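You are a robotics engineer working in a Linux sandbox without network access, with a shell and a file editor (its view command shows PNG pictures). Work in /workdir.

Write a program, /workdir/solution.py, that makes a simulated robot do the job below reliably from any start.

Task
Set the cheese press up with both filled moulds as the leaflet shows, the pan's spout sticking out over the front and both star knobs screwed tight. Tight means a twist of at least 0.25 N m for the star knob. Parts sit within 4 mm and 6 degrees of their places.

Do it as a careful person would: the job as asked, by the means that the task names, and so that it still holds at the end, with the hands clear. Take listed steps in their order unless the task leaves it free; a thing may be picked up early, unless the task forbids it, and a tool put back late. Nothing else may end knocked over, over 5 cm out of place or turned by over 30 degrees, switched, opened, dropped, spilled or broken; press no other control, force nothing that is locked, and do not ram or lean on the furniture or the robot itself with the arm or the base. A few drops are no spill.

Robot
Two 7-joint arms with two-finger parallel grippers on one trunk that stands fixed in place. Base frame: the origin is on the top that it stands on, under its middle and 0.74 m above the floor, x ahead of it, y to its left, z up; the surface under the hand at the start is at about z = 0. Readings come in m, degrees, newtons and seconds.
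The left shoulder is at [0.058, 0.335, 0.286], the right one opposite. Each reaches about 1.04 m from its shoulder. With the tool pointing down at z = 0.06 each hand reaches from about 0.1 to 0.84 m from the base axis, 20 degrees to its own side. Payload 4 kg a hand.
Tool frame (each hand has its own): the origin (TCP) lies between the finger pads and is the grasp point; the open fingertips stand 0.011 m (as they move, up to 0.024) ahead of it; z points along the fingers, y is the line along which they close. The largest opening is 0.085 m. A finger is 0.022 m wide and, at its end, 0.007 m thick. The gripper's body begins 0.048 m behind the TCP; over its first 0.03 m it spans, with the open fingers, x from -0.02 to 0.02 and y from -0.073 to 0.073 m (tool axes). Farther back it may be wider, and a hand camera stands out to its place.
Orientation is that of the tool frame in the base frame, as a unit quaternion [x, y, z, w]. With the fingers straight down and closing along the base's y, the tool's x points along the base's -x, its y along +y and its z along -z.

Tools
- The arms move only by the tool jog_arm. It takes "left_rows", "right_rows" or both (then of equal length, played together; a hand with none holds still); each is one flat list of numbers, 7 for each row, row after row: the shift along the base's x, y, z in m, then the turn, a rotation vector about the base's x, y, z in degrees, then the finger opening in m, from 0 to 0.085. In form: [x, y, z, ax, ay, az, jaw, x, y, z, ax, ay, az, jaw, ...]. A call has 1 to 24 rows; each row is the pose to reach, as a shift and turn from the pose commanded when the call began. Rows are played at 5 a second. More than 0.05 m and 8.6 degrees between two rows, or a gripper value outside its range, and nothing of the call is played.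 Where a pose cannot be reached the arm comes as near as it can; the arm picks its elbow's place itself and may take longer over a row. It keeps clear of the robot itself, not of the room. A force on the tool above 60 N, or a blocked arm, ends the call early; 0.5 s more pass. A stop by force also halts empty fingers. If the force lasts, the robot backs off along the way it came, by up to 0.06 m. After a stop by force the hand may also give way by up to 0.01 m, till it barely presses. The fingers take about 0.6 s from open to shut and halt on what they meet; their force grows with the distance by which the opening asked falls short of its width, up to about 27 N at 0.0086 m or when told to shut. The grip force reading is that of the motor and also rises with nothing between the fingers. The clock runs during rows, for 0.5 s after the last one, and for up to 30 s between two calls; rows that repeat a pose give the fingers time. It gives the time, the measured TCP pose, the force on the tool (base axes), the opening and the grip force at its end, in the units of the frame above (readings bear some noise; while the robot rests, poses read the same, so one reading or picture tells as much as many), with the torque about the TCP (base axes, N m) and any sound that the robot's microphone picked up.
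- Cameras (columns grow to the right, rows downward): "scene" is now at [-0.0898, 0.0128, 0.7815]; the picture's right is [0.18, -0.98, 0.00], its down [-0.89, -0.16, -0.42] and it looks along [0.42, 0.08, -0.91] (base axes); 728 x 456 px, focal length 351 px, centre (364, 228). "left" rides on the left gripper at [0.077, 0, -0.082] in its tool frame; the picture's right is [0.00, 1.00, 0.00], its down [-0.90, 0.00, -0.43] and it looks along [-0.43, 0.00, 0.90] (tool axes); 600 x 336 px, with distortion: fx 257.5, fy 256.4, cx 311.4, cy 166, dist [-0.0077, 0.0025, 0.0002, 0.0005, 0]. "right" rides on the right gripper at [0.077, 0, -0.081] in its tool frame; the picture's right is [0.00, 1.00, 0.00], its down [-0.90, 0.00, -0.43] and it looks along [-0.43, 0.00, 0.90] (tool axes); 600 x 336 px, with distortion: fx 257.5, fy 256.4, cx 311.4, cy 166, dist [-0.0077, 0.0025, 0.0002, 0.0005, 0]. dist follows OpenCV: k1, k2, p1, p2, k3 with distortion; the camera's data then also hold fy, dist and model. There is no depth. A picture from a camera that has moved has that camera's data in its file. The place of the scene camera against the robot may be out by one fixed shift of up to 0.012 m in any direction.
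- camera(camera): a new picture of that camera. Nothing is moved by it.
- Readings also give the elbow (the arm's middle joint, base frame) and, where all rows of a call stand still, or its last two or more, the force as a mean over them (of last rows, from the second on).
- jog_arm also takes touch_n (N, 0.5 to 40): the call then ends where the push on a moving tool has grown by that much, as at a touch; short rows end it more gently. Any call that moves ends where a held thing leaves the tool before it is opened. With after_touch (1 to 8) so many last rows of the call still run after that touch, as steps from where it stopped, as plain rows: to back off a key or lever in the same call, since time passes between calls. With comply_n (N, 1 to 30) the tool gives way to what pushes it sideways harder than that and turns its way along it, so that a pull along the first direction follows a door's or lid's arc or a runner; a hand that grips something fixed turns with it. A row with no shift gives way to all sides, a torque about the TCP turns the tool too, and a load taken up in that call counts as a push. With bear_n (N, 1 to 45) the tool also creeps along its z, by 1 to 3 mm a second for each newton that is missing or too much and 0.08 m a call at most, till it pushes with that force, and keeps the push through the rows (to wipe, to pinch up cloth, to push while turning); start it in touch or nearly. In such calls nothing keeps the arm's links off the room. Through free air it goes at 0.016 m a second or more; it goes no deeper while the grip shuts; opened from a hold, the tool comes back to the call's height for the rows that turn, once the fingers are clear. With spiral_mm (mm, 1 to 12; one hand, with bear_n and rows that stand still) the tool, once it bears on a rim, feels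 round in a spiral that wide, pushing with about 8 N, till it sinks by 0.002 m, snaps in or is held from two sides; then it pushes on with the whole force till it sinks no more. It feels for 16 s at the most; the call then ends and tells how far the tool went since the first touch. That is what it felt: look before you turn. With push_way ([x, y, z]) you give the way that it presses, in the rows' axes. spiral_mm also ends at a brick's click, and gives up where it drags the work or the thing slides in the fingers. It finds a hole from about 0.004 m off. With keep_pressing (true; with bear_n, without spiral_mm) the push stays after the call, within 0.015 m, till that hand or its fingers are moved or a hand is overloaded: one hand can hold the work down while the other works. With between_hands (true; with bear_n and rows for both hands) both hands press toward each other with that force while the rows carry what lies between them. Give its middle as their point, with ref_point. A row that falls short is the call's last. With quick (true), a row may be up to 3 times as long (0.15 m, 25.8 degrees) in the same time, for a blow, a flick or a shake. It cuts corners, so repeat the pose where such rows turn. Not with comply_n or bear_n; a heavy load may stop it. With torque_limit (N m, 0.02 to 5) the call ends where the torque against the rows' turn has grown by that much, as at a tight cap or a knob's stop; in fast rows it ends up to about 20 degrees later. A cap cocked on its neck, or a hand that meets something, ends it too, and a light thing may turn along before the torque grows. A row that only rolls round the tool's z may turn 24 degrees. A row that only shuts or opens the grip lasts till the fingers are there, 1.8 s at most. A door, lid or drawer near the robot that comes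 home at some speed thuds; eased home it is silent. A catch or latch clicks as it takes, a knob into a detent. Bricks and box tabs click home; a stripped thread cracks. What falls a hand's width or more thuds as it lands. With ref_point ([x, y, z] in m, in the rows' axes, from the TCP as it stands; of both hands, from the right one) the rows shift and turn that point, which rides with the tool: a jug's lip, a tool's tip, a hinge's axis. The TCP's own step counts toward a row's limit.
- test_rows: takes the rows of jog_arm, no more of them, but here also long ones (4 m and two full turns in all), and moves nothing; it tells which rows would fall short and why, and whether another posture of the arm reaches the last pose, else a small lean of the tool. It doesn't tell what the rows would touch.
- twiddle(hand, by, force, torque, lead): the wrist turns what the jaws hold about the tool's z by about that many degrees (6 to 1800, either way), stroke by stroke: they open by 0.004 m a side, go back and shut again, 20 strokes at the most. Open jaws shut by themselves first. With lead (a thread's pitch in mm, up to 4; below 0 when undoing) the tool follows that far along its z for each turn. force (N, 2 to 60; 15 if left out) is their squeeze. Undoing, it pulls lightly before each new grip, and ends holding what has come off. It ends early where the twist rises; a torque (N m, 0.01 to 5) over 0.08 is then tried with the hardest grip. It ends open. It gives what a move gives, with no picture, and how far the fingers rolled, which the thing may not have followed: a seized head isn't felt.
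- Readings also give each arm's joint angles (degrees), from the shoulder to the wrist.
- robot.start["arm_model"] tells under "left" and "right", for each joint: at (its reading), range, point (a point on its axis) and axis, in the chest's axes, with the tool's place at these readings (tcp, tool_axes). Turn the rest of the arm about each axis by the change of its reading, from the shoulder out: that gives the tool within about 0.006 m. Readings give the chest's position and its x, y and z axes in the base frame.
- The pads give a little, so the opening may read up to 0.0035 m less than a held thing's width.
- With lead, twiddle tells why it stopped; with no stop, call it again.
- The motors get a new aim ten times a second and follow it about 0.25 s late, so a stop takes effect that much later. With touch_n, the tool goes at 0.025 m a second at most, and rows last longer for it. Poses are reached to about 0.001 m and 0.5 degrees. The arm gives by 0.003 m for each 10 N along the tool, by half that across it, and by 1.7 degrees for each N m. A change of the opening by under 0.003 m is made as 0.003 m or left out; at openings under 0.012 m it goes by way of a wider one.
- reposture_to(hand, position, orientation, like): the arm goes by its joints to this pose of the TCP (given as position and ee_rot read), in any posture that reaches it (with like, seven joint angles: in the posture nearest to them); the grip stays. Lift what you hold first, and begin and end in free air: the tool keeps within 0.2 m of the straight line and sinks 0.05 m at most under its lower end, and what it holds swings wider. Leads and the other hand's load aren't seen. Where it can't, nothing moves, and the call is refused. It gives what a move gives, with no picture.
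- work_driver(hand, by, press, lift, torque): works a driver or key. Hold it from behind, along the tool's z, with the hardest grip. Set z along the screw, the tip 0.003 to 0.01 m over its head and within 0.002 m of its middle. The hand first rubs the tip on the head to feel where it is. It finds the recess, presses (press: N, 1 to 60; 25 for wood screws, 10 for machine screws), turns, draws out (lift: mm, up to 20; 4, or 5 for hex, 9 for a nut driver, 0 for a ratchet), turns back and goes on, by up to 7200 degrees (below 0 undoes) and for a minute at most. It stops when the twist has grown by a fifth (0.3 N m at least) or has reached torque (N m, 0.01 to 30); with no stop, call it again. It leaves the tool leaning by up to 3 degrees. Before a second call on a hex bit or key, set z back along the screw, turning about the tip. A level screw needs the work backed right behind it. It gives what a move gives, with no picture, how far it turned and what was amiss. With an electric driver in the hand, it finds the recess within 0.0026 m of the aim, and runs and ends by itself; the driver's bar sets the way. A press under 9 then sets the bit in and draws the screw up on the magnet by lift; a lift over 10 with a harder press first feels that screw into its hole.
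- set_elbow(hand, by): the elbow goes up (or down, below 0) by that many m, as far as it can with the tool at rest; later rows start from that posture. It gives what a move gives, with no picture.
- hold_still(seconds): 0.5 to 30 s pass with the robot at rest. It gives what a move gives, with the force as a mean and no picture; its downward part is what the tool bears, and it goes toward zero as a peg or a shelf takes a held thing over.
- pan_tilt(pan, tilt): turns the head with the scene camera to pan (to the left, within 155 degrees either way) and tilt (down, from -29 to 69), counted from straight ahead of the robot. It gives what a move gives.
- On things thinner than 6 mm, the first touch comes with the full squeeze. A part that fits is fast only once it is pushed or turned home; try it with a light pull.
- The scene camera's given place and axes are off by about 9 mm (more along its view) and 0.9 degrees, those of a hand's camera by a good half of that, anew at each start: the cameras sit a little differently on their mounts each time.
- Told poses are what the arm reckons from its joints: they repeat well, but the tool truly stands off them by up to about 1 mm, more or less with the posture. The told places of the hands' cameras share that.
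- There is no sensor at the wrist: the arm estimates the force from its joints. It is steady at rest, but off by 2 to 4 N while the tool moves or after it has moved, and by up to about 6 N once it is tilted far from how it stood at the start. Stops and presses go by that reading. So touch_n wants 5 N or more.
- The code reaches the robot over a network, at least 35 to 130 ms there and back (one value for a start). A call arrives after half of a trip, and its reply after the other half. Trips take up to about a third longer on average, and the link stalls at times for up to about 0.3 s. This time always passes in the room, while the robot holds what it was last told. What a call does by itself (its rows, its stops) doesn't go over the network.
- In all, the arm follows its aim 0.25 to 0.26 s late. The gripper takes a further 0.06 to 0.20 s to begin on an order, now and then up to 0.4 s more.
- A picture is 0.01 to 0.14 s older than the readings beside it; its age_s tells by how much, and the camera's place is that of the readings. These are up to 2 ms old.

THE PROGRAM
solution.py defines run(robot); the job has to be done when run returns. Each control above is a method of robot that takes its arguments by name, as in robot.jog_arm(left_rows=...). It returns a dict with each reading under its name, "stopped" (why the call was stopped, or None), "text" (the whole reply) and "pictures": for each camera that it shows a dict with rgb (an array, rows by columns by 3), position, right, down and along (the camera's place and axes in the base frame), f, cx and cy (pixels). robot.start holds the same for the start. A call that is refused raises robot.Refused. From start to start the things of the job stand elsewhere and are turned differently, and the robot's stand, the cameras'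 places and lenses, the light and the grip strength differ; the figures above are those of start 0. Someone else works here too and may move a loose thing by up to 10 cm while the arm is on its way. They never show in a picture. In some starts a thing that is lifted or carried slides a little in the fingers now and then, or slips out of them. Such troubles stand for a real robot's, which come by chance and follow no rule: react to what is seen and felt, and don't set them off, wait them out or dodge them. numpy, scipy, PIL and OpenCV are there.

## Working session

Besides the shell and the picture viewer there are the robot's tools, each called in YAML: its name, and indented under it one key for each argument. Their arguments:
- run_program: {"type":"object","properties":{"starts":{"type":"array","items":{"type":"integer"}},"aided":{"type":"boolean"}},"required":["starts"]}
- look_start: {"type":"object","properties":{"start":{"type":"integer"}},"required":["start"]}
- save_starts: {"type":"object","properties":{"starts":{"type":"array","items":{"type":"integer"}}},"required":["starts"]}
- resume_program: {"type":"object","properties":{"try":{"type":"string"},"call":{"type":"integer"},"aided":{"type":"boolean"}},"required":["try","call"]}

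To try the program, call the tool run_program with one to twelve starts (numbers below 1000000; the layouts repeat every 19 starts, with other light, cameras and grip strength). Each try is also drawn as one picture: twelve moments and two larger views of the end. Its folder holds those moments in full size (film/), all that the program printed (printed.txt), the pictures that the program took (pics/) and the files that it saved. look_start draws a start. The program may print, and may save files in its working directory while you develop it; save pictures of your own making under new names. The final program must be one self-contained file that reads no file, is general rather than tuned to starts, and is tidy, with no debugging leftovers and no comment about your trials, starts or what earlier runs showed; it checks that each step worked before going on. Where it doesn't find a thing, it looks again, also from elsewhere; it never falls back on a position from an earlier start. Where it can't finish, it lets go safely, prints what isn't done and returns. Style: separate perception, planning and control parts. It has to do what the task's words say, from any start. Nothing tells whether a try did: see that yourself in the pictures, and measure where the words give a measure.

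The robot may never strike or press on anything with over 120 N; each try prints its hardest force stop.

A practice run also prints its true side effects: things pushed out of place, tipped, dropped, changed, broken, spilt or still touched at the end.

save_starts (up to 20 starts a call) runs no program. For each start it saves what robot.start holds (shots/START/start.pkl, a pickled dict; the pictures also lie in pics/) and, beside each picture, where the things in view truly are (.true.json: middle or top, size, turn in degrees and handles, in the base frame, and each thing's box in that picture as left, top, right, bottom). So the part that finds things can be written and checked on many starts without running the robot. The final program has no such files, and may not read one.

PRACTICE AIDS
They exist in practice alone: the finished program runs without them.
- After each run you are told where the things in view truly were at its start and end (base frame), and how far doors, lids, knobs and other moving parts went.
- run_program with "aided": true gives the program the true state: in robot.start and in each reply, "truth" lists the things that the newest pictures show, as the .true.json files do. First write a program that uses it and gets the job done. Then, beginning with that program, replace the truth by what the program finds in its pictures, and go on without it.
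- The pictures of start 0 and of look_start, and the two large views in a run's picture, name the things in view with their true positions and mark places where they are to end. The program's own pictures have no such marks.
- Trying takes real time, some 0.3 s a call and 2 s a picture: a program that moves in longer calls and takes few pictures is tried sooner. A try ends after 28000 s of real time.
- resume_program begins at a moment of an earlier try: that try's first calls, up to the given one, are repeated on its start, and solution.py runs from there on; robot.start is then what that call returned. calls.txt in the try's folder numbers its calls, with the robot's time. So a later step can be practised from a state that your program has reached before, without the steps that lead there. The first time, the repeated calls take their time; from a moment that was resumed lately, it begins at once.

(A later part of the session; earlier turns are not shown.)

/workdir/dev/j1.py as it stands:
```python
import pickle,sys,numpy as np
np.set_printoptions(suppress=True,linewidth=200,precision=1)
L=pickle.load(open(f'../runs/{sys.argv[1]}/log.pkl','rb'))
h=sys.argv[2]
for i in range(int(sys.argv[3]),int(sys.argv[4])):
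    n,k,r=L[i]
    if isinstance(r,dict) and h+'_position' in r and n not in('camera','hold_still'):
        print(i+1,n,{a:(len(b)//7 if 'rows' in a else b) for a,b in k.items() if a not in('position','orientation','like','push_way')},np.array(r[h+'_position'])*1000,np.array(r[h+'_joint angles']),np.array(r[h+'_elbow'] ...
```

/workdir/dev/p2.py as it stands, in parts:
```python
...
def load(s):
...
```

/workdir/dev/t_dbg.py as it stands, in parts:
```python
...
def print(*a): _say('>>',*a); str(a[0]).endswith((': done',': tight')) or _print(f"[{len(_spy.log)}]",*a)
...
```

```bash
cd /workdir; cat src/e_planning.py
```

```text
# ======================================================================================
# Planning
# ======================================================================================

DOWN = frame(tilt=(180, 0, 0))
EYE_IN_TOOL = np.array([77.0, 0.0, -82.0])
GAZE_IN_TOOL = unit(np.array([-0.33, 0.0, 0.94]))
MARGINS = (2, 4, 7, 11, 16)
HIGHEST = 560.0


def tool_frame(place):
    """The tool's pose for a place: x, y, z, the bearing of its camera's side, and its lean about x and y."""
    return frame(place[:3], place[3], (place[4], place[5], 0)) @ DOWN


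def place_of(hand, tool, roll_near=0.0):
    """The place for a tool pose, with its bearing wound so that the wrist's roll is near `roll_near`."""
    upright = tool @ DOWN
    middle = bearing(wrist_of(tool) - SHOULDERS[hand]) + roll_near
    return np.array([*tool[:3, 3], middle + wrapped(yaw_of(upright) - middle), *tilt_from(UP, upright[:3, 2])[:2]])


def parking(hand):
    return tool_frame((290, HANDS[hand] * 610, 300, HANDS[hand] * 50, 0, 0))


def beyond(value, limit, scale):
    return (np.maximum(value - limit, 0) / scale) ** 2


def strain(hand, tools):
    """How awkward tool poses are for an arm with its elbow up; from about 4 on they are out of reach."""
    reach = wrist_of(tools) - SHOULDERS[hand]
    distance, out = length(reach), unit(reach * [1, 1, 0])
    lift = np.arcsin(reach[..., 2] / distance) + np.arccos(
        np.clip((UPPER_ARM**2 + distance**2 - FOREARM**2) / (2 * UPPER_ARM * distance), -1, 1)
    )
    forearm = unit(reach - UPPER_ARM * (out * np.cos(lift)[..., None] + UP * np.sin(lift)[..., None]))
    pointing = tools[..., :3, 2]
    bend = np.degrees(np.arccos(np.clip((forearm * pointing).sum(-1), -1, 1)))
    roll = np.degrees(np.arccos(np.clip((unit(np.cross(pointing, forearm)) * tools[..., :3, 1]).sum(-1), -1, 1)))
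    swing = HANDS[hand] * bearing(reach)
    return (
        beyond(300, distance, 25) + beyond(distance, 680, 24) + beyond(190, length(reach[..., :2]), 45)
        + beyond(bend, 100, 10) + beyond(25, bend, 18) + beyond(roll, 110, 28)
        + beyond(-55, swing, 25) + beyond(swing, 100, 25) + 0.1 * (roll / 90) ** 2
    )


def clearance(relief, tool, opening):
    """The room that the hand has at a pose and on its way straight down to it; 0 if it touches something."""
    skin = hand_skin(round(opening))
    points = carry(tool, skin)
    behind_tips = tip_reach(opening) - skin[:, 2]
    room = 0
    for margin in MARGINS:
        if (points[:, 2] - np.minimum(margin, 0.3 * behind_tips) < relief.under(points, margin)).any():
            break
        room = margin
    return room


@functools.cache
def hand_skin(opening):
    return np.vstack([solid.skin(np.clip(solid.half.mean() * 0.7, 7, 20)) for solid in hand_solids(opening)])


def crowding(room):
    """The cost of having only so much room."""
    return np.inf if room == 0 else 6.0 / room - 6.0 / MARGINS[-1]


def in_between(start, end, step, turn):
    """Places from one to another, without the first, at most `step` mm and `turn` degrees apart."""
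    count = max(length(end[:3] - start[:3]) / step, length(end[3:] - start[3:]) / turn)
    return np.linspace(start, end, max(1, int(np.ceil(count))) + 1)[1:]


def tool_frames(places):
    turns = Rotation.from_rotvec(at_height(places[:, 4:], 0), degrees=True)
    turns = turns * Rotation.from_rotvec(places[:, 3:4] * UP, degrees=True)
    poses = np.tile(np.eye(4), (len(places), 1, 1))
    poses[:, :3, :3], poses[:, :3, 3] = turns.as_matrix(), places[:, :3]
    return poses @ DOWN


def routes(hand, start, goal, hull, relief, loaded):
    """Ways from one place to another as lists of corner places, the best first.

    `hull` holds points of the hand and its load in the tool frame. A load travels low, and over the
    free table where it can.
    """
    margin, headroom, floor = (10, 14, 30) if loaded else (22, 25, 95)

    def spread_out(places):
        tools = tool_frames(places)
        return np.einsum("nij,kj->nki", tools[:, :3, :3], hull) + tools[:, None, :3, 3] * [1, 1, 0]

    ends = spread_out(np.array([start, goal]))

    def lowest(one, other):
        points = spread_out(np.vstack([one, in_between(one, other, 14, 5)]))
        from_ends = np.minimum(length(points - ends[0]), length(points - ends[1]))
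        # Near its ends a way may keep closer to things, and it has to pass what towers there.
        close = relief.under(points, 4)
        ground = np.where(from_ends > 2 * margin, relief.under(points, margin), close * (close < HIGHEST))
        return (np.maximum(ground + headroom, floor) - points[..., 2]).max()

    def lifted(place, z):
        return np.array([*place[:2], z, *place[3:]])

    def way_by(via):
        if via is None:
            z = lowest(start, goal)
            return [start, lifted(start, max(z, start[2])), lifted(goal, max(z, goal[2])), goal]
        first, second = lowest(start, via), lowest(via, goal)
        if not loaded:
            first = second = max(first, second, (start[2] + goal[2]) / 2)
        return [start, lifted(start, max(first, start[2])), lifted(via, first), lifted(via, second),
                lifted(goal, max(second, goal[2])), goal]

    def cost(way):
        places = np.vstack([in_between(a, b, 30, 12) for a, b in itertools.pairwise(way)])
        awkward = np.maximum(strain(hand, tool_frames(places)).max(), 0.5)
        heights = places[:, 2].max() + places[:, 2].mean()
        track = np.vstack([stroke(a[:2], b[:2], 5) for a, b in itertools.pairwise(way)])
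        over_things = 5 * np.count_nonzero(relief.under(track, 16)) * loaded
        return (len(places) + len(way)) / 40 + awkward + heights / (150 if loaded else 1500) + over_things / 100

    ways = [way_by(None)]
    if length(goal[:2] - start[:2]) > 40 or abs(goal[3] - start[3]) > 40:
        spots = [ring(110, 8, (start[:2] + goal[:2]) / 2), ring(220, 8, (start[:2] + goal[:2]) / 2)]
        spots += [ring(radius, 8, goal[:2]) for radius in (75, 150) if loaded]
        for spot in np.vstack(spots):
            before, after = length(spot - start[:2]), length(goal[:2] - spot)
            for share in [before / (before + after)] + [0.0, 1.0] * loaded:
                ways.append(way_by(np.array([*spot, 0, *(start + share * (goal - start))[3:]])))
    return sorted((way for way in ways if max(place[2] for place in way) < HIGHEST), key=cost)


def viewpoint(hand, target, distance, slant, relief, wish=None):
    """A tool pose whose camera looks at a point from a distance, about `slant` off the vertical; None if none.

    `wish` gives a further cost for a pose.
    """
    sight = EYE_IN_TOOL + distance * GAZE_IN_TOOL
    choices = []
    for yaw, pitch in itertools.product(range(0, 360, 15), range(-30, 76, 15)):
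        tool = frame(yaw=yaw) @ frame(tilt=(0, -pitch, 0)) @ DOWN
        tool[:3, 3] = target - tool[:3, :3] @ sight
        off_vertical = length(tilt_from(-UP, tool[:3, :3] @ GAZE_IN_TOOL))
        cost = strain(hand, tool) + ((off_vertical - slant) / 27) ** 2 + (pitch / 90) ** 2
        choices.append((cost + (wish(tool) if wish else 0), tool))
    for cost, tool in sorted(choices, key=lambda choice: choice[0]):
        if cost < 5 and clearance(relief, raised(tool, -15), WIDEST) == MARGINS[-1]:
            return tool
    return None


# ---- Grasps --------------------------------------------------------------------------


@dataclass
class Hold:
    """Where a kind of part is pinched: at which spots (x, y, bearing of the hand's camera side), and how."""

    spots: list
    floor: float
    width: float
    openings: tuple


LEANS = (0, 12, -12, 24, -24, 35, -35)

# The height of the TCP over a knob's underside while it is screwed on.
KNOB_DEPTH = 31.0

HOLDS = {
    PAN: Hold([(x, 54.5, yaw) for x in (0, 25, -25) for yaw in (0, 180)], 6.5, 3, (24, 14)),
    GRID: Hold([(0, 0, 90), (0, 0, -90)], 12, 10, (26,)),
    MOULD: Hold([(*spot, bearing(spot) + s * 90) for spot in ring(40.5, 24) for s in SIDES], 45, 4, (22, 14)),
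    FOLLOWER: Hold([(0, 0, yaw) for yaw in ANY_SPIN], 18, 30, (44, 38)),
    BEAM: Hold([(0, 0, 0), (0, 0, 180)], 3.5, 40, (56, 48)),
    WASHER: Hold([(0, 0, yaw) for yaw in ANY_SPIN], -0.4, 29, (42, 37)),
    KNOB: Hold([(*spot, bearing(spot) + s * 90) for spot in ring(2, 5) for s in SIDES], 9.5, 46, (60, 55)),
}


@dataclass
class Waist:
    """Where a toppled part is pinched: how far along its axis, how deep, and how wide it is there.

    Let go at the tilt `steady`, it settles on its underside.
    """

    z: float
    depth: float
    width: float
    steady: float


WAISTS = {WASHER: Waist(3, 5, 29, 0), KNOB: Waist(20, 8, 46, 0), FOLLOWER: Waist(6, 8, 75, 50)}


@dataclass
class Grasp:
    """The tool's pose in the part's frame, the jaws' opening before they shut, and the widths that they may find."""

    pose: np.ndarray
    opening: float
    widths: tuple
    cost: float


def grasps(kind, upright=False):
    hold = HOLDS[kind]
    for (x, y, yaw), lean, opening in itertools.product(hold.spots, (0,) if upright else LEANS, hold.openings):
        # A leaning finger reaches a flat part only with its lower corner.
        aside = -np.clip(lean / 3, -8, 8) if kind is WASHER else 0.0
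        z = hold.floor + (11 - abs(aside)) * np.sin(np.radians(abs(lean)))
        pose = frame((x, y, z), yaw) @ frame(tilt=(0, -lean, 0)) @ DOWN @ frame((-aside, 0, -tip_reach(hold.width)))
        cost = (lean / (14 if kind is WASHER else 22)) ** 2 + 0.4 * (opening < hold.openings[0])
        cost += (kind is PAN) * abs(x) / 40
        yield Grasp(pose, opening, (max(hold.width - 4, THINNEST), hold.width + 4), cost)


def cross_grasps(part, slews, leans):
    """Grasps on a toppled part. The fingers close along the level line across it, or one slewed from that."""
    waist = WAISTS[part.kind]
    middle = frame(carry(part.pose, UP * waist.z), bearing(part.pose[:3, 2]))
    for slew, yaw, lean, aside, spare in itertools.product(slews, (0, 180), leans, (0, 7, -7), (13, 8)):
        tool = middle @ frame(yaw=slew) @ frame(yaw=yaw, tilt=(0, lean, 0)) @ DOWN
        tool = tool @ frame((aside, 0, waist.depth - tip_reach(waist.width)))
        widths = ((part.kind.height if slew else waist.width) - 4, waist.width + 4)
        cost = abs(lean - np.mean(leans)) / 14 + abs(slew) / 60 + abs(aside) / 4 + 0.4 * (spare < 13)
        yield Grasp(inverse(part.pose) @ tool, min(waist.width + spare, WIDEST), widths, cost)


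@dataclass
class Transfer:
    """Which hand takes a part by which grasp to which pose."""

    part: Thing
    hand: str
    grasp: Grasp
    goal: np.ndarray
    cost: float


def roll_of(hand, tools):
    return wrapped(bearing(tools[..., :3, 0]) - bearing(wrist_of(tools) - SHOULDERS[hand]))


def with_roll(hand, roll):
    """A cost for tool poses that keeps the wrist near one roll."""
    return lambda tool: ((roll_of(hand, tool) - roll) / 25) ** 2


def with_sight(points, solids):
    """A cost for tool poses whose camera has one of the solids between itself and the points."""
    return lambda tool: 4.5 * hidden(points, carry(tool, EYE_IN_TOOL), solids).mean()


def clear_of(part, grasp):
    """How far over a grasp the fingertips are just above the part."""
    tips = carry(part.pose @ grasp.pose, lattice([-11, 11], [-grasp.opening / 2, grasp.opening / 2], [25]))
    return part.skin(10)[:, 2].max() - tips[..., 2].min()


def transfers(part, choice, goal, spins, relief, mishaps, screwing=False):
    """The best way, if any, to take a part by one of a choice of grasps to a goal that may be turned by the spins.

    Grasps like those that went wrong, at the tool poses `mishaps`, come last.
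    """
    goals = np.array([nudged(goal, turn=UP * spin) for spin in spins])
    drafts = []
    for hand, grasp in itertools.product(HANDS, choice):
        take, puts = part.pose @ grasp.pose, goals @ grasp.pose
        taking = grasp.cost + max(strain(hand, take), strain(hand, raised(take, 110)))
        taking += sum(apart(take, other) < 15 and abs(take[:3, 1] @ other[:3, 1]) > 0.8 for other in mishaps)
        putting = strain(hand, puts) + np.abs(roll_of(hand, puts) - roll_of(hand, take)) / 400
        if screwing:
            putting += ((roll_of(hand, puts) - 85) / 40) ** 2
        drafts += [(taking + cost, hand, grasp, index) for index, cost in enumerate(putting) if taking + cost < 14]

    @functools.cache
    def crowded(opening, *tool):
        return crowding(clearance(relief, np.reshape(tool, (4, 4)), opening))

    best = None
    for cost, hand, grasp, index in sorted(drafts, key=lambda draft: draft[0]):
        if best and cost > best.cost:
            break
        for pose in (part.pose, goals[index]):
            if cost < np.inf:
                cost += crowded(grasp.opening, *(pose @ grasp.pose).round(2).ravel())
        if cost < (best.cost if best else np.inf):
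            best = Transfer(part, hand, grasp, goals[index], cost)
    return [best] if best else []


def resting_places(part, relief):
    """Poses just over the free table, within easy reach, where a part can be put down to be taken anew."""
    spots = lattice(np.arange(200, 621, 20), np.arange(-500, 501, 20)).reshape(-1, 2)
    room = relief.under(spots[:, None] + np.vstack([ring(part.kind.size + 25, 24), ring(part.kind.size / 2, 12)]), 16)
    spots = spots[room.max(1) == 0]
    poses = []
    for spot in sorted(spots, key=lambda spot: length(spot - part.at[:2]) + abs(spot[0] - 420) + abs(spot[1]) / 3):
        if len(poses) < 5 and all(length(spot - pose[:2, 3]) > 70 for pose in poses):
            poses.append(frame((*spot, 10)))
    return poses


def stagings(part, relief, mishaps):
    """Ways to bring a part to a free spot. A toppled one is set up if that can be done, else moved as it lies."""
    tilt, ways = tilt_of(part.pose), []
    if tilt < 40:
        ways.append((list(grasps(part.kind)), np.eye(4)))
    if tilt > 30 and part.kind in WAISTS:
        turn = np.clip(tilt - WAISTS[part.kind].steady, 0, 110)
        righted = nudged(part.pose, turn=turn * unit(np.cross(part.pose[:3, 2], UP)))
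        ways.append((list(cross_grasps(part, [0], turn * np.linspace(0.05, 0.95, 7))), righted))
        ways.append((list(cross_grasps(part, range(-60, 91, 30), LEANS)), part.pose))
    spots = resting_places(part, relief)[:3]
    for choice, pose in ways:
        attitude = nudged(pose, -pose[:3, 3])
        attitude = raised(attitude, -Thing(part.kind, attitude).skin(8)[:, 2].min())
        found = [way for spot in spots for way in transfers(part, choice, spot @ attitude, ANY_SPIN, relief, mishaps)]
        if found:
            return found
    return []


@dataclass
class Drag:
    """The shut fingers of a hand bear on a part at the pose `start`, and draw it along by `shift`."""

    hand: str
    start: np.ndarray
    shift: np.ndarray


def drag_shifts(part, solids, relief):
    """Shifts, with their costs, that draw a part on edge over, or bring a flat one to where it can be pinched."""
    body, level = part.skin(5, grown=-1.5) + 2 * UP, part.skin(5)[:, 2].min()
    on_edge = tilt_of(part.pose) > 40
    pinches = list(grasps(part.kind))[::4]
    across = 50 * unit(part.pose[:3, 2] * [1, 1, 0])
    for shift in (across, -across) if on_edge else at_height(np.vstack([ring(by, 16) for by in (20, 40, 60)]), 0):
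        if within(body + shift * np.linspace(0.2, 1, 8)[:, None, None], solids).any():
            continue
        ground = relief.under(part.at[:2] + shift[:2] + ring(6, 6))
        rest = frame((*(part.at + shift)[:2], ground.max()))
        if on_edge:
            yield shift, 0.0
        elif np.ptp(ground) < 1 and ground.max() < level + 3:
            if room := max(clearance(relief, rest @ pinch.pose, pinch.opening) for pinch in pinches):
                yield shift, crowding(room) + length(shift) / 100 + max(level - ground.max(), 0) / 8


def plan_drag(part, solids):
    """How to draw a part that cannot be pinched out from between solids; None if there is no way."""
    relief, fingers = Relief(solids), hand_skin(0)
    solids = [solid for solid in [TABLE, *solids] if apart(solid.pose, part.pose) < length(solid.half) + 400]
    padded = [solid.grown(2) for solid in solids]
    top = part.skin(3)
    top = top[top[:, 2] > top[:, 2].max() - 1.5]
    drafts = []
    for shift, cost in drag_shifts(part, solids, relief):
        spot = top.mean(0) + unit(shift) * np.ptp(top @ unit(shift)) / 4
        for hand, side, yaw, lean in itertools.product(HANDS, (0, 60, -60), range(0, 360, 90), (0, 20, 35, 50)):
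            start = frame(yaw=bearing(shift) + side) @ frame(yaw=yaw, tilt=(0, lean, 0)) @ DOWN
            tips = carry(start, fingers)
            start[:3, 3] = spot - tips[tips[:, 2] < tips[:, 2].min() + 0.5].mean(0)
            awkward = max(strain(hand, start), strain(hand, backed(start, 110)))
            if awkward < 3:
                drafts.append((cost + awkward + (lean / 35) ** 2 + abs(side) / 100, Drag(hand, start, shift)))
    for _, drag in sorted(drafts, key=lambda draft: draft[0]):
        ends = drag.start, nudged(drag.start, drag.shift)
        path = [nudged(drag.start, drag.shift * share) for share in np.linspace(0, 1, 7)]
        path += [backed(end, by) for end in ends for by in range(10, 111, 10)]
        if all(clearance(relief, backed(end, 110), 0) > 4 for end in ends):
            if not any(within(carry(tool, fingers), padded).any() for tool in path):
                return drag
    return None


def screwing_pose(knob):
    """The hand that is best placed to screw a knob on its rod, and its pose round that knob."""

    def cost(hand, tool):
        return strain(hand, tool) + with_roll(hand, 0)(tool) + apart(tool, parking(hand)) / 500

    tools = [frame(knob.at + UP * KNOB_DEPTH, yaw) @ DOWN for yaw in ANY_SPIN]
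    return min(itertools.product(HANDS, tools), key=lambda choice: cost(*choice))


# ---- The places of the parts ---------------------------------------------------------


@dataclass(eq=False)
class Seat:
    """A part's place: `x` along the press and `z` over the table. Its way in begins at the height `mouth`."""

    kind: Kind
    x: float
    z: float
    mouth: float
    within: "Seat | None" = None
    part: "Thing | None" = None
    done: bool = False
    tight: bool = False

    def nominal(self, press):
        return press.pose @ frame((self.x, 0, self.z))

    def pose(self, press):
        """The pose to aim at; a part that goes into another one is aimed halfway to that part's true place."""
        if not self.within:
            return self.nominal(press)
        holder = self.within.nominal(press)
        error = inverse(holder) @ self.within.part.pose
        turn = 0 if self.within.kind.round else wrapped(2 * yaw_of(error)) / 2
        return holder @ frame((*error[:2, 3] / 2, 0), turn / 2) @ inverse(holder) @ self.nominal(press)

    def holds(self, part, press):
        """Whether a part sits in this place; a knob may be anywhere on its thread."""
        error = inverse(self.nominal(press)) @ part.pose
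        askew = min(abs(wrapped(yaw_of(error) - spin)) for spin in self.kind.spins) * (len(self.kind.spins) < 3)
        highest = 2.5 + (self.kind is KNOB) * (self.mouth - self.z - 2.5)
        play = 3.4 if self.kind is FOLLOWER else 2.7
        return length(error[:2, 3]) < play and -2.5 < error[2, 3] < highest and max(tilt_of(error), askew) < 3.5


def leaflet_steps():
    """The seats in the order of the leaflet."""
    pan = Seat(PAN, 0, 30, 36)
    grid = Seat(GRID, 0, 34, 52, pan)
    moulds = [Seat(MOULD, -s * MOULD_X, 40, 46, grid) for s in SIDES]
    followers = [Seat(FOLLOWER, mould.x, 78, 102, mould) for mould in moulds]
    washers = [Seat(WASHER, s * POST_X, 141, POST_TOP) for s in SIDES]
    knobs = [Seat(KNOB, s * POST_X, 147, POST_TOP) for s in SIDES]
    return [pan, grid, *moulds, *followers, Seat(BEAM, 0, 119, POST_TOP), *washers, *knobs]
```

```bash
cd /workdir; cat dev/t_dbg.py dev/t_check.py dev/t_knob.py dev/build.py dev/j2.py; ls runs | tail -30
```

```text
# ---- development wrapper (not part of the final program)
import pickle, time, traceback
np.set_printoptions(suppress=True,linewidth=200,precision=1)
_NAMES={'whey pan':PAN,'draining grid':GRID,'filled cheese mould':MOULD,'wooden follower':FOLLOWER,'thick washer':WASHER,'press beam':BEAM,'star knob':KNOB}
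_MID={PAN:(0,-14,11),GRID:(0,0,15),MOULD:(0,0,31),FOLLOWER:(0,0,20),WASHER:(0,0,3),BEAM:(0,0,11),KNOB:(0,0,14)}
class _Spy:
    def __init__(s,robot): s._r=robot; s.start=robot.start; s.Refused=robot.Refused; s.log=[('start',{},robot.start)]; s.truth=[]
    def __getattr__(s,n):
        def f(**k):
            try: r=getattr(s._r,n)(**k)
            except s._r.Refused as e:
                s.log.append((n,k,('refused',str(e)))); raise
            keep=dict(r)
            if n!='camera': keep.pop('pictures',None)
            else: keep['pictures']={c:{**p,'rgb':cv2.imencode('.png',np.ascontiguousarray(p['rgb']))[1]} for c,p in r['pictures'].items()}
            s.log.append((n,k,keep))
            if r.get('truth'):
                t=r['truth']; s.truth=(t['things'] if isinstance(t,dict) else t)+s.truth[:30]
            if n=='twiddle' or 'spiral_mm' in k or r.get('stopped') or any('heard' in q or 'sound' in q for q in r):
                h=k.get('hand') or ('left' if 'left_rows' in k else 'right')
                _say('  *',n,[l[:110] for l in r['text'].split('\n') if not l.startswith(('left_','right_','chest','head','time','left joints','right joints'))],np.array(r.get(h+'_position',0))*1000,r.get(h+'_ft_force'))
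            return r
        return f
_LINES=[]
def _say(*a): _LINES.append(f"[{len(_spy.log)}] "+' '.join(str(x) for x in a))
def _err(t):
    T=[x for x in _spy.truth[:14] if _NAMES.get(x['name']) is t.kind]
    if not T: return ''
    c=carry(t.pose,_MID[t.kind]); x=min(T,key=lambda x:length(np.array(x['centre'])*1000-c))
    return f"err{c-np.array(x['centre'])*1000} tilt {tilt_of(t.pose):.1f}/{x['tilt']}"
def _wrap(cls,name,after):
    f=getattr(cls,name)
    def g(self,*a,**k):
        r=f(self,*a,**k); after(self,r,*a); return r
    setattr(cls,name,g)
def _pl(T): return f"({T[0,3]:.1f},{T[1,3]:.1f},{T[2,3]:.1f}) y{yaw_of(T):.1f} t{tilt_of(T):.1f}"
def _m(S,t,V): return [f"{m.share:.2f}/{m.expected:.0f}" for m in (S.match(t,[v],S.without(t)) for v in V)]
_wrap(Scene,'confirm',lambda S,r,t,V,*a:_say(' confirm',t.kind.name,r,_pl(t.pose),_m(S,t,V),_err(t)))
_wrap(Scene,'fit_held',lambda S,r,t,V,*a:_say(' held',r,_pl(t.pose),_m(S,t,V),_err(t),'slack',V[0].slack[:3]))
_wrap(Scene,'add_best',lambda S,r,k,*a:_say(' find',k.name,r and _pl(r.pose)))
_wrap(Arm,'lower',lambda A,r,t:_say(' lower left',round(r,1),A.tool[:2,3]-t[:2,3],A.reading('ft_force')))
_wrap(Arm,'take',lambda A,r,p,g:_say(' take',round(A.opening,1),A.reading('joint angles')))
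_wrap(Arm,'load_is_fast',lambda A,r:_say(' fast',r,_pl(A.load.pose)))
_wrap(Job,'plan',lambda J,r,s:_say('plan',s.kind.name,_pl(r.part.pose),r.hand,'lean',round(tilt_of(r.part.pose@r.grasp.pose@DOWN)),'to',_pl(r.goal),'open',r.grasp.opening,'cost',round(r.cost,2),'t',J.rig.readings['time_s']))
_run=run; _print=print
def print(*a): _say('>>',*a); str(a[0]).endswith((': done',': tight')) or _print(f"[{len(_spy.log)}]",*a)
def run(robot):
    global _spy
    _spy=_Spy(robot); t0=time.process_time()
    try: _run(_spy)
    except Exception: _print(traceback.format_exc()[-1500:])
    finally:
        _print('cpu',round(time.process_time()-t0),'calls',len(_spy.log))
        open('trace.txt','w').write('\n'.join(_LINES)+'\n'); pickle.dump(_spy.log,open('log.pkl','wb'))

_leave=Job.leave
def _checked_leave(J):
    global TWIST
    TWIST=0.3
    try:
        out=[]
        for seat in J.seats:
            if seat.tight:
                J.free_hands(); a=J.reach_round(seat.part); out.append(a.twiddle(40))
        _print('recheck',out)
    except Setback as e: _print('recheck failed',e)
    TWIST=0.46
    _leave(J)
Job.leave=_checked_leave
_work=Job.work
def _traced(J):
    try: _work(J)
    except (Impasse,Setback): raise
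    except Exception: _print(traceback.format_exc()[-1500:]); raise
Job.work=_traced

_steps=leaflet_steps
def leaflet_steps(): return _steps()[6:]
_tighten=Job.tighten
def _probe(J,seat):
    _tighten(J,seat)
    knob=seat.part; _print('knob z',knob.at.round(1),_err(knob))
    arm=min(J.arms.values(), key=lambda arm: apart(arm.tool, knob.pose))
    J.reach_round(arm,knob)
    def m():
        J.rig.call('hold_still',seconds=0.5); return arm.reading('moment')[2]
    m0=m(); arm.set_jaw(0.0); out=[m()]; start=arm.aim
    for a in (1,2,3,4,5,6,8,10,12,15,18,22,26,30,40):
        arm.go(nudged(start,turn=UP*a)); out.append(m())
    _print('w',round(arm.opening,1),'m0',m0,'undo',' '.join(f'{x:.2f}' for x in out))
    out=[]
    for a in (30,22,16,12,8,4,0,-3,-6,-9,-12):
        arm.go(nudged(start,turn=UP*a)); out.append(m())
    _print('redo',' '.join(f'{x:.2f}' for x in out))
    arm.set_jaw(62.); arm.go(raised(arm.aim,70),step=16)
Job.tighten=_probe
import glob,sys
src=''.join(open(f).read() for f in sorted(glob.glob('/workdir/src/*.py')))
open('/workdir/dev/sol.py','w').write(src)
extra=''.join(open('/workdir/dev/'+f).read() for f in sys.argv[1:] if f!='final')
if len(sys.argv)>1: open('/workdir/solution.py','w').write(src+extra)
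import pickle,sys,glob,numpy as np
np.set_printoptions(suppress=True,linewidth=200,precision=0)
for f in sorted(sum([glob.glob(f'../runs/{p}*/log.pkl') for p in sys.argv[1:]],[])):
    L=pickle.load(open(f,'rb')); last=None; out=[]
    for i,(n,k,r) in enumerate(L):
        if n=='twiddle' and isinstance(r,dict):
            h=k['hand']; p0=np.array(last[h+'_position'])*1000; p1=np.array(r[h+'_position'])*1000
            out.append((h[0],p0[:2],np.array(last[h+'_joint angles'])[[0,1,2,6]],np.linalg.norm((p1-p0)[:2]),r['fingers rolled'],(r['stopped'] or '')[-10:]))
        if isinstance(r,dict) and 'left_position' in r: last=r
    print(f.split('/')[2],' | '.join(f"{o[0]}{o[1][1]:.0f} j{o[2][1]:.0f},{o[2][2]:.0f} d{o[3]:.0f} r{o[4]:.0f}" for o in out))
026_start104
026_start105
026_start106
026_start107
026_start108
026_start109
027_start110
027_start111
027_start112
027_start113
027_start114
027_start115
027_start116
027_start117
027_start118
027_start119
027_start120
027_start121
028_start122
028_start123
028_start124
028_start125
028_start126
028_start127
028_start128
028_start129
028_start130
028_start131
028_start132
028_start133
```

```bash
cd /workdir/runs; for r in 028_start125 028_start127 028_start122; do echo == $r; grep -n "twiddle" $r/trace.txt | cut -c1-420; cat $r/printed.txt | tail -5; done
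```

```text
== 028_start125
114:[547]   * twiddle ['fingers rolled: 720.0', 'strokes: 5'] [317.  -89.3 184.7] [0.1, -1.0, 2.0]
116:[552]   * twiddle ['fingers rolled: 600.0', 'strokes: 4'] [313.5 -89.5 182.8] [1.3, -0.7, 1.4]
130:[604]   * twiddle ['fingers rolled: 720.0', 'strokes: 6'] [316.6 189.3 183.4] [-0.8, -0.9, -0.4]
132:[608]   * twiddle ['fingers rolled: 600.0', 'strokes: 5'] [315.  191.6 181.7] [-0.9, 0.5, -1.3]
135:[618]   * twiddle ['fingers rolled: 610.0', 'strokes: 6', 'stopped: the twist at the wrist rose to the torque asked for'] [315.1 -89.5 179.8] [0.4, -0.4, 1.2]
137:[621]   * twiddle ['fingers rolled: 30.0', 'strokes: 1'] [315.  -91.3 177.5] [-0.3, -0.6, 1.2]
138:[625]   * twiddle ['fingers rolled: 30.0', 'strokes: 2', 'stopped: the twist at the wrist rose to the torque asked for'] [314.2 -89.6 177.4] [0.4, 0.5, 0.8]
139:[629]   * twiddle ['fingers rolled: 30.0', 'strokes: 1'] [315.7 -92.1 178. ] [0.3, -0.5, 0.0]
140:[633]   * twiddle ['fingers rolled: 1.0', 'strokes: 2', 'stopped: the twist at the wrist rose to the torque asked for'] [314.1 -91.  177.4] [-0.6, -0.5, 1.7]
141:[635]   * twiddle ['fingers rolled: 1.0', 'strokes: 2', 'stopped: the twist at the wrist rose to the torque asked for'] [314.3 -91.1 177.4] [-0.2, -0.1, 1.4]
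144:[655]   * twiddle ['fingers rolled: 611.0', 'strokes: 6', 'stopped: the twist at the wrist rose to the torque asked for'] [316.9 189.3 179.4] [-0.3, 1.5, -2.1]
146:[658]   * twiddle ['fingers rolled: 1.0', 'strokes: 2', 'stopped: the twist at the wrist rose to the torque asked for'] [316.4 188.8 178.9] [-0.8, 0.6, -1.6]
149:[678]   * twiddle ['fingers rolled: 1.0', 'strokes: 2', 'stopped: the twist at the wrist rose to the torque asked for'] [314.  -89.6 176.7] [0.5, 0.2, 1.3]
151:[688]   * twiddle ['fingers rolled: 20.0', 'strokes: 2', 'stopped: the twist at the wrist rose to the torque asked for'] [315.6 192.  178.1] [-0.8, -0.3, -0.5]
[266] follower: it is not where it was
recheck [(1.0, True), (20.0, True)]
[691] The press is set up.
cpu 119 calls 691
== 028_start127
109:[515]   * twiddle ['fingers rolled: 720.0', 'strokes: 5'] [ 316.3 -189.5  184.1] [1.4, -2.1, -0.3]
111:[520]   * twiddle ['fingers rolled: 600.0', 'strokes: 4'] [ 313.1 -189.5  182.7] [-0.4, -1.0, 0.8]
125:[570]   * twiddle ['fingers rolled: 720.0', 'strokes: 6'] [315.7  91.5 184.7] [0.1, -0.7, 0.0]
127:[573]   * twiddle ['fingers rolled: 600.0', 'strokes: 5'] [313.2  90.1 181.6] [-0.7, -2.4, 0.6]
130:[579]   * twiddle ['fingers rolled: 618.0', 'strokes: 6', 'stopped: the twist at the wrist rose to the torque asked for'] [ 316.4 -189.4  178.5] [-0.2, -1.2, -0.7]
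131:[581]   * twiddle ['fingers rolled: 1.0', 'strokes: 2', 'stopped: the twist at the wrist rose to the torque asked for'] [ 316.5 -189.5  179.2] [-0.2, -0.7, -1.3]
134:[601]   * twiddle ['fingers rolled: 609.0', 'strokes: 6', 'stopped: the twist at the wrist rose to the torque asked for'] [313.3  90.6 178.1] [0.9, -0.2, -0.1]
135:[604]   * twiddle ['fingers rolled: 1.0', 'strokes: 2', 'stopped: the twist at the wrist rose to the torque asked for'] [313.9  91.4 178.2] [0.5, -1.2, -1.0]
138:[624]   * twiddle ['fingers rolled: 1.0', 'strokes: 2', 'stopped: the twist at the wrist rose to the torque asked for'] [ 313.6 -189.1  176.6] [1.0, -0.3, -1.0]
140:[634]   * twiddle ['fingers rolled: 7.0', 'strokes: 2', 'stopped: the twist at the wrist rose to the torque asked for'] [313.2  89.8 177.3] [-0.8, -0.6, -0.7]
recheck [(1.0, True), (7.0, True)]
[637] The press is set up.
cpu 108 calls 637
== 028_start122
122:[601]   * twiddle ['fingers rolled: 720.0', 'strokes: 5'] [ 316.3 -288.8  185. ] [1.4, 0.3, 0.0]
124:[604]   * twiddle ['fingers rolled: 600.0', 'strokes: 4'] [ 314.  -288.7  181. ] [1.4, 0.1, 0.3]
138:[655]   * twiddle ['fingers rolled: 720.0', 'strokes: 6'] [314.4 -11.7 185.4] [1.1, 1.5, 0.8]
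140:[660]   * twiddle ['fingers rolled: 600.0', 'strokes: 5'] [317.1 -10.  180.2] [1.2, 0.5, -1.2]
143:[668]   * twiddle ['fingers rolled: 581.0', 'strokes: 5', 'stopped: the twist at the wrist rose to the torque asked for'] [ 315.1 -289.5  177.4] [0.6, 0.3, 0.0]
144:[672]   * twiddle ['fingers rolled: 0.0', 'strokes: 2', 'stopped: the twist at the wrist rose to the torque asked for'] [ 314.5 -289.7  176.9] [0.1, 0.6, -0.2]
147:[690]   * twiddle ['fingers rolled: 613.0', 'strokes: 6', 'stopped: the twist at the wrist rose to the torque asked for'] [315.5 -10.2 177.9] [-0.6, 0.1, -1.0]
148:[694]   * twiddle ['fingers rolled: 18.0', 'strokes: 2', 'stopped: the twist at the wrist rose to the torque asked for'] [314.1  -8.3 177.5] [2.1, 0.1, -0.1]
151:[711]   * twiddle ['fingers rolled: 1.0', 'strokes: 2', 'stopped: the twist at the wrist rose to the torque asked for'] [ 313.4 -289.2  177.1] [1.5, 0.5, -0.4]
153:[719]   * twiddle ['fingers rolled: 1.0', 'strokes: 2', 'stopped: the twist at the wrist rose to the torque asked for'] [314.8 -11.8 177. ] [1.1, -0.3, -1.2]
[139] draining grid: it is not where it was
[396] beam: the beam slipped out of the left hand
recheck [(1.0, True), (1.0, True)]
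[723] The press is set up.
cpu 121 calls 723
```

```bash
cd /workdir/runs; cat 028_start130/printed.txt; cut -c1-260 028_start130/trace.txt | head -70
```

```text
[95] whey pan: it is not where it was
[136] whey pan: the left arm was stopped: stopped in row 13 (left hand): the arm was blocked (hand on something outside); the commanded pose is now the measured one
[286] cheese mould: it does not sit in its place
[364] cheese mould: the cheese mould slipped out of the right hand
recheck [(1.0, True), (1.0, True)]
[798] The press is set up.
cpu 142 calls 798
[82]  find leaflet (679.5,109.3,0.0) y-90.1 t0.0
[82]  find peg board (490.9,139.3,0.0) y90.0 t0.0
[82]  find beam (602.3,618.8,0.0) y107.2 t0.0
[82]  find whey pan (198.9,539.6,0.0) y-124.3 t0.0
[82]  find draining grid (405.3,607.3,0.0) y88.4 t0.0
[82]  find cheese mould (175.6,-127.3,0.0) y0.0 t0.0
[82]  find cheese mould (153.5,69.7,0.0) y0.0 t0.0
[82]  find follower (345.7,-20.2,0.0) y0.0 t0.0
[82]  find follower (517.6,-85.4,0.0) y0.0 t0.0
[82]  find star knob (509.0,161.4,8.0) y29.7 t0.0
[82]  find star knob (516.2,99.8,8.0) y-35.8 t0.0
[82]  find washer (469.2,366.5,0.0) y0.0 t0.0
[82]  find washer (436.1,302.9,0.0) y0.0 t0.0
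[82] plan whey pan (199.1,538.8,0.0) y-124.3 t0.0 left lean 12 to (315.5,249.9,30.0) y-90.1 t0.0 open 24 cost 0.56 t 106.8
[90]  confirm whey pan True (199.1,539.9,0.0) y-124.6 t0.0 ['0.91/97'] 
[95]  confirm whey pan False (199.1,539.9,0.0) y-124.6 t0.0 ['0.06/76'] 
[95] >> whey pan: it is not where it was
[113]  find whey pan (197.2,591.8,0.0) y-124.5 t0.0
[113] plan whey pan (197.2,591.8,0.0) y-124.5 t0.0 left lean 12 to (315.5,249.9,30.0) y-90.1 t0.0 open 24 cost 0.57 t 165.2
[121]  confirm whey pan True (198.3,593.0,0.0) y-124.6 t0.0 ['0.90/96'] 
[126]  confirm whey pan True (198.2,593.0,0.0) y-124.5 t0.0 ['0.73/37'] 
[132]  lower left 0.4 [0.4 0.9] [-0.6 -0.9  1.5]
[133]  take 2.9 [-42.6  36.1  13.7 122.3 -14.   35.2  11.6]
[136]   * jog_arm ['stops so far: 1', 'stopped in row 13 (left hand): the arm was blocked (hand on something outside); the commanded pose is now the '] [497.1 278.  103.7] [3.3, -3.3, 2.6]
[136] >> whey pan: the left arm was stopped: stopped in row 13 (left hand): the arm was blocked (hand on something outside); the commanded pose is now the measured one
[138]   * jog_arm ['stops so far: 1', 'stopped in row 6 (left hand): the held thing left the tool; the commanded pose is now the measured one'] [482.7 196.  112. ] [1.5, -1.8, 1.0]
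[157]  find whey pan (469.8,234.7,21.3) y-99.7 t15.1
[157] plan whey pan (469.8,234.7,21.3) y-99.7 t15.1 right lean 19 to (315.5,249.9,30.0) y-90.1 t0.0 open 24 cost 0.35 t 222.6
[166]  confirm whey pan True (469.2,234.9,19.9) y-99.7 t13.8 ['0.86/86'] 
[169]  confirm whey pan True (469.9,233.4,23.6) y-99.6 t16.3 ['0.84/75'] 
[171]  find star knob None
[175]  lower left -0.3 [ 0.1 -0.6] [0.5 0.  1. ]
[176]  take 3.2 [ 40.6  60.7 -33.2  63.1  50.3  52.8  -0.8]
[182]  held True (315.5,250.8,51.1) y-90.5 t0.3 ['0.69/36', '0.91/142']  slack [ 0.  0. -0.]
[186]  lower left 1.7 [-0.  -0.3] [2.  0.7 1.5]
[197]  confirm whey pan True (315.8,250.2,30.0) y-90.3 t0.0 ['0.84/102', '0.91/76', '0.87/141'] 
[197] >> whey pan: done
[198] plan draining grid (405.1,606.8,0.0) y88.4 t0.0 left lean 12 to (315.6,250.0,34.0) y89.8 t0.0 open 26 cost 0.43 t 276.0
[206]  confirm draining grid True (404.8,606.9,0.0) y88.5 t0.0 ['0.89/150'] 
[211]  confirm draining grid True (404.7,606.8,0.0) y88.5 t0.0 ['0.83/128'] 
[213]  find star knob None
[217]  lower left -0.1 [ 0.  -1.1] [-2.6 -2.1  1.5]
[218]  take 9.9 [-39.2  45.3  -8.5  95.5  16.2  50.6  22.3]
[225]  held True (314.5,250.1,67.7) y89.3 t0.2 ['0.73/103', '0.95/108']  slack [0.1 0.2 0.2]
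[229]  lower left 0.1 [ 1.1 -0.1] [-1.9 -1.3  0.8]
[240]  confirm draining grid True (317.7,249.8,34.0) y89.8 t0.0 ['0.83/106', '0.80/106', '0.83/29'] 
[240] >> draining grid: done
[240] plan cheese mould (153.3,69.8,0.0) y0.0 t0.0 left lean 0 to (316.8,305.8,40.0) y59.8 t0.0 open 22 cost 0.15 t 323.5
[248]  confirm cheese mould True (153.3,69.8,0.0) y0.0 t0.0 ['0.91/116'] 
[253]  confirm cheese mould True (153.5,69.9,0.0) y0.0 t0.0 ['0.87/101'] 
[255]  find star knob None
[259]  lower left -0.0 [-0.4  0.5] [-0.2 -2.5  2.3]
[260]  take 4.5 [ 39.6  27.8 -29.6 132.2  30.5  26.6  -4.2]
[266]  held True (318.1,306.6,57.6) y59.8 t0.7 ['0.78/77', '0.87/105']  slack [0.5 0.5 0.3]
[272]  held True (318.2,306.9,57.1) y59.8 t1.7 ['0.76/77', '0.87/105', '0.87/114']  slack [0.5 0.5 0.3]
[275]  lower left 0.3 [0.6 0.2] [-0.5 -1.2 -0.6]
[286]  confirm cheese mould True (318.3,306.4,40.0) y59.7 t0.0 ['0.86/111', '0.91/123', '0.89/118'] 
[286] >> cheese mould: it does not sit in its place
[302]  find cheese mould (318.2,306.6,40.0) y-0.0 t0.0
[302] plan cheese mould (318.2,306.6,40.0) y-0.0 t0.0 left lean 0 to (316.8,305.8,40.0) y-0.2 t0.0 open 22 cost 0.01 t 397.1
[310]  confirm cheese mould True (318.7,306.6,40.0) y-0.0 t0.0 ['0.93/117'] 
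[313]  confirm cheese mould True (318.6,306.6,40.0) y-0.0 t0.0 ['0.85/101'] 
[315]  find star knob None
[319]  lower left -0.3 [-1.5  0.2] [ 0.4 -1.   2.3]
[320]  take 3.8 [ -9.6  17.8 -28.7 134.3  17.   31.3 -32.3]
[326]  held True (316.9,304.5,62.1) y-0.3 t0.3 ['0.77/75', '0.85/67']  slack [0.1 0.8 0.6]
[328]  lower left 0.3 [0.4 0.1] [-0.5 -2.  -0.1]
[339]  confirm cheese mould True (317.8,305.9,40.0) y-0.3 t0.0 ['0.90/111', '0.90/124', '0.84/127'] 
[339] >> cheese mould: done
[339] plan cheese mould (175.4,-127.4,0.0) y0.0 t0.0 right lean 12 to (316.5,193.8,40.0) y14.8 t0.0 open 22 cost 0.33 t 433.8
```

```bash
cd /workdir/dev; python j1.py 028_start130 left 130 142; cat ../runs/028_start130/calls.txt | sed -n 130,142p | cut -c1-300; ls ../runs/028_start130 ../runs/028_start130/film
```

```text
131 jog_arm {'left_rows': 1} [245.9 567.4  54.8] [-41.6  33.   14.9 121.7 -12.7  38.9  10.5] [228.  487.1 637.9] 24.0 183.9
132 jog_arm {'left_rows': 5, 'touch_n': 7.0} [246.4 567.3  33.5] [-42.6  36.1  13.7 122.3 -14.   35.2  11.6] [239.8 503.  625. ] 24.0 185.5
133 jog_arm {'left_rows': 1} [246.3 567.2  33.5] [-42.6  36.1  13.7 122.3 -14.   35.2  11.6] [239.8 503.  625. ] 2.9 186.6
135 jog_arm {'left_rows': 24} [520.1 255.1 203.6] [  7.7  26.2   9.7  94.  -18.7  61.4 -79.7] [246. 310. 663.] 4.8 194.7
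136 jog_arm {'left_rows': 13} [497.1 278.  103.7] [  2.8  26.6   3.1 119.8 -28.6  22.  -67.1] [247.9 326.1 662.1] 3.2 197.8
138 jog_arm {'left_rows': 24} [482.7 196.  112. ] [ 20.1  26.3   8.8 116.6 -21.7  26.9 -79.4] [238.1 271.  663. ] 0.0 203.1
139 jog_arm {'left_rows': 1} [482.9 196.1 112.2] [ 20.   26.2   8.8 116.6 -21.7  26.9 -79.3] [237.  270.9 663. ] 14.1 204.1
140 jog_arm {'left_rows': 4} [482.3 195.6 182.3] [ 24.   18.7  13.4 111.4 -16.2  39.4 -85.4] [187. 280. 684.] 14.1 205.4
130 183.9 s jog_arm
131 185.5 s jog_arm
132 186.6 s jog_arm
133 189.3 s test_rows
134 194.7 s jog_arm
135 197.8 s jog_arm
136 201.6 s test_rows
137 203.1 s jog_arm
138 204.1 s jog_arm
139 205.4 s jog_arm
140 206.5 s hold_still
141 206.5 s camera
142 207.1 s test_rows
../runs/028_start130:
calls.txt
film
film.png
log.pkl
pics
printed.txt
solution.py
trace.txt

../runs/028_start130/film:
00_0s.png
01_63s.png
02_205s.png
03_311s.png
04_434s.png
05_527s.png
06_660s.png
07_752s.png
08_894s.png
09_987s.png
10_1218s.png
11_1364s.png
```

View /workdir/runs/028_start130/film/02_205s.png

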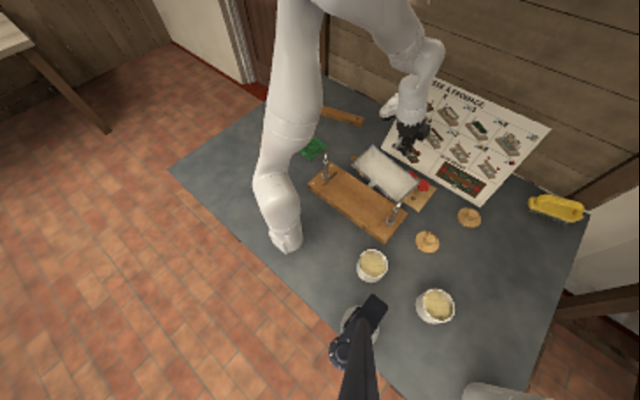

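```bash
cd /workdir/dev; python - <<'E'
import pickle,numpy as np
np.set_printoptions(suppress=True,linewidth=200,precision=1)
L=pickle.load(open('../runs/028_start130/log.pkl','rb'))
for i in (134,135,136,137):
    n,k,r=L[i]
    print(i,n)
    if 'left_rows' in k:
        R=np.array(k['left_rows']).reshape(-1,7); R[:,:3]*=1000; R[:,6]*=1000; print(R)
    print(r['text'][:600] if n!='test_rows' else r['text'])
E
```

```text
134 jog_arm
[[   0.     0.    24.4    0.    -0.    -0.     0. ]
 [   0.     0.    48.7    0.    -0.    -0.     0. ]
 [   0.     0.    73.1    0.    -0.    -0.     0. ]
 [   0.     0.    97.4    0.    -0.    -0.     0. ]
 [   0.     0.   121.8    0.    -0.    -0.     0. ]
 [   0.     0.   146.1    0.    -0.    -0.     0. ]
 [   0.     0.   170.5    0.    -0.    -0.     0. ]
 [   0.     0.   170.5    0.    -0.    -0.     0. ]
 [  17.1  -19.5  170.5    0.1   -0.1    2.2    0. ]
 [  34.2  -39.   170.5    0.2   -0.1    4.3    0. ]
 [  51.3  -58.5  170.5    0.3   -0.2    6.5    0. ]
 [  68.4  -78.1  170.5    0.3   -0.2    8.6    0. ]
 [  85.5  -97.6  170.5    0.4   -0.2   10.8    0. ]
 [ 102.6 -117.1  170.5    0.4   -0.3   13.     0. ]
 [ 119.8 -136.6  170.5    0.4   -0.3   15.1    0. ]
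 [ 136.9 -156.1  170.5    0.4   -0.3   17.3    0. ]
 [ 154.  -175.6  170.5    0.4   -0.3   19.5    0. ]
 [ 171.1 -195.1  170.5    0.3   -0.3   21.6    0. ]
 [ 188.2 -214.6  170.5    0.3   -0.3   23.8    0. ]
 [ 205.3 -234.2  170.5    0.2   -0.3   26.     0. ]
 [ 222.4 -253.7  170.5    0.2   -0.2   28.1    0. ]
 [ 239.5 -273.2  170.5    0.1   -0.2   30.3    0. ]
 [ 256.6 -292.7  170.5   -0.1   -0.1   32.4    0. ]
 [ 273.7 -312.2  170.5   -0.2   -0.1   34.6    0. ]]
time_s: 194.7
left_position: [0.5201, 0.2551, 0.2036]
left_ee_rot: [0.704, 0.702, -0.073, 0.076]
left_ft_force: [0.1, -0.4, -0.4]
left_moment: [-0.12, -0.19, 0.06]
left_gripper_width: 0.0048
left_grip_force: 19.3
left_joint angles: [7.7, 26.2, 9.7, 94.0, -18.7, 61.4, -79.7]
left_elbow: [0.246, 0.31, 0.663]
right_position: [0.2898, -0.6097, 0.3]
right_ee_rot: [0.906, -0.423, -0.002, 0.001]
right_ft_force: [0.7, -0.7, -0.7]
right_moment: [0.11, 0.16, -0.3]
right_gripper_width: 0.0851
right_grip_force: 0.0
right_joint angles: [-52.9, 8.6, -2.7, 98.5, 0.7, 73.1, -0.1]
right_elbow: [0.0939, -0.383,
135 jog_arm
[[   0.     0.     0.     0.     0.     0.     0. ]
 [   0.     0.   -24.2    0.     0.     0.     0. ]
 [   0.     0.   -48.3    0.     0.     0.     0. ]
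 [   0.     0.   -72.5    0.     0.     0.     0. ]
 [   0.     0.   -96.7    0.     0.     0.     0. ]
 [   0.     0.  -120.9    0.     0.     0.     0. ]
 [   0.     0.  -120.9    0.     0.     0.     0. ]
 [ -25.     0.  -120.5    0.     0.     0.     0. ]
 [ -50.     0.  -120.2    0.     0.     0.     0. ]
 [ -75.     0.  -119.9   -0.    -0.     0.     0. ]
 [-100.     0.  -119.5   -0.    -0.     0.     0. ]
 [-125.     0.  -119.2   -0.    -0.     0.     0. ]
 [-150.     0.  -118.9   -0.    -0.     0.     0. ]]
time_s: 197.8
left_position: [0.4971, 0.278, 0.1037]
left_ee_rot: [0.685, 0.714, 0.028, 0.142]
left_ft_force: [3.3, -3.3, 2.6]
left_moment: [-0.03, 0.01, 0.44]
left_gripper_width: 0.0032
left_grip_force: 16.5
left_joint angles: [2.8, 26.6, 3.1, 119.8, -28.6, 22.0, -67.1]
left_elbow: [0.2479, 0.3261, 0.6621]
right_position: [0.2898, -0.6097, 0.3]
right_ee_rot: [0.906, -0.423, -0.002, 0.001]
right_ft_force: [0.7, -0.7, -0.7]
right_moment: [0.13, 0.14, -0.3]
right_gripper_width: 0.0851
right_grip_force: 0.1
right_joint angles: [-52.9, 8.7, -2.7, 98.4, 0.7, 73.1, -0.1]
right_elbow: [0.0939, -0.384
136 test_rows
[[   0.     0.     8.6    0.     0.     0.     0. ]
 [ -36.3 -237.5    8.6    3.     6.4  -19.1    0. ]
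 [ -72.7 -475.     8.6    3.    12.3  -38.7    0. ]
 [ -72.7 -475.   -34.6    3.    12.3  -38.7    0. ]
 [ -72.7 -550.   -34.6    2.3   13.9  -44.8    0. ]
 [ -72.7 -550.   -40.6    2.3   13.9  -44.8    0. ]]
every row is in reach
137 jog_arm
[[   0.     0.     8.6    0.     0.     0.     0. ]
 [   0.     0.     8.6    0.     0.     0.     0. ]
 [  -3.8  -25.     8.6    0.5    0.7   -2.     0. ]
 [  -7.7  -50.     8.6    0.9    1.4   -4.     0. ]
 [ -11.5  -75.     8.6    1.3    2.1   -6.     0. ]
 [ -15.3 -100.     8.6    1.7    2.7   -8.     0. ]
 [ -19.1 -125.     8.6    2.     3.4  -10.     0. ]
 [ -23.  -150.     8.6    2.3    4.1  -12.     0. ]
 [ -26.8 -175.     8.6    2.5    4.8  -14.     0. ]
 [ -30.6 -200.     8.6    2.8    5.4  -16.1    0. ]
 [ -34.4 -225.     8.6    3.     6.1  -18.1    0. ]
 [ -38.3 -250.     8.6    3.1    6.7  -20.1    0. ]
 [ -42.1 -275.     8.6    3.2    7.4  -22.2    0. ]
 [ -45.9 -300.     8.6    3.3    8.   -24.2    0. ]
 [ -49.7 -325.     8.6    3.4    8.7  -26.3    0. ]
 [ -53.6 -350.     8.6    3.4    9.3  -28.3    0. ]
 [ -57.4 -375.     8.6    3.4    9.9  -30.4    0. ]
 [ -61.2 -400.     8.6    3.3   10.5  -32.5    0. ]
 [ -65.  -425.     8.6    3.3   11.1  -34.5    0. ]
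 [ -68.9 -450.     8.6    3.1   11.7  -36.6    0. ]
 [ -72.7 -475.     8.6    3.    12.3  -38.7    0. ]
 [ -72.7 -475.     8.6    3.    12.3  -38.7    0. ]
 [ -72.7 -475.   -13.     3.    12.3  -38.7    0. ]
 [ -72.7 -475.   -34.6    3.    12.3  -38.7    0. ]]
time_s: 203.1
left_position: [0.4827, 0.196, 0.112]
left_ee_rot: [0.73, 0.673, 0.019, 0.115]
left_ft_force: [1.5, -1.8, 1.0]
left_moment: [0.06, 0.31, 0.18]
left_gripper_width: 0.0
left_grip_force: 16.8
left_joint angles: [20.1, 26.3, 8.8, 116.6, -21.7, 26.9, -79.4]
left_elbow: [0.2381, 0.271, 0.663]
right_position: [0.2898, -0.6098, 0.3001]
right_ee_rot: [0.906, -0.423, -0.002, 0.001]
right_ft_force: [0.7, -0.8, -0.7]
right_moment: [0.12, 0.18, -0.31]
right_gripper_width: 0.0851
right_grip_force: 0.1
right_joint angles: [-52.9, 8.6, -2.7, 98.5, 0.7, 73.1, -0.1]
right_elbow: [0.0938, -0.3831, 
```

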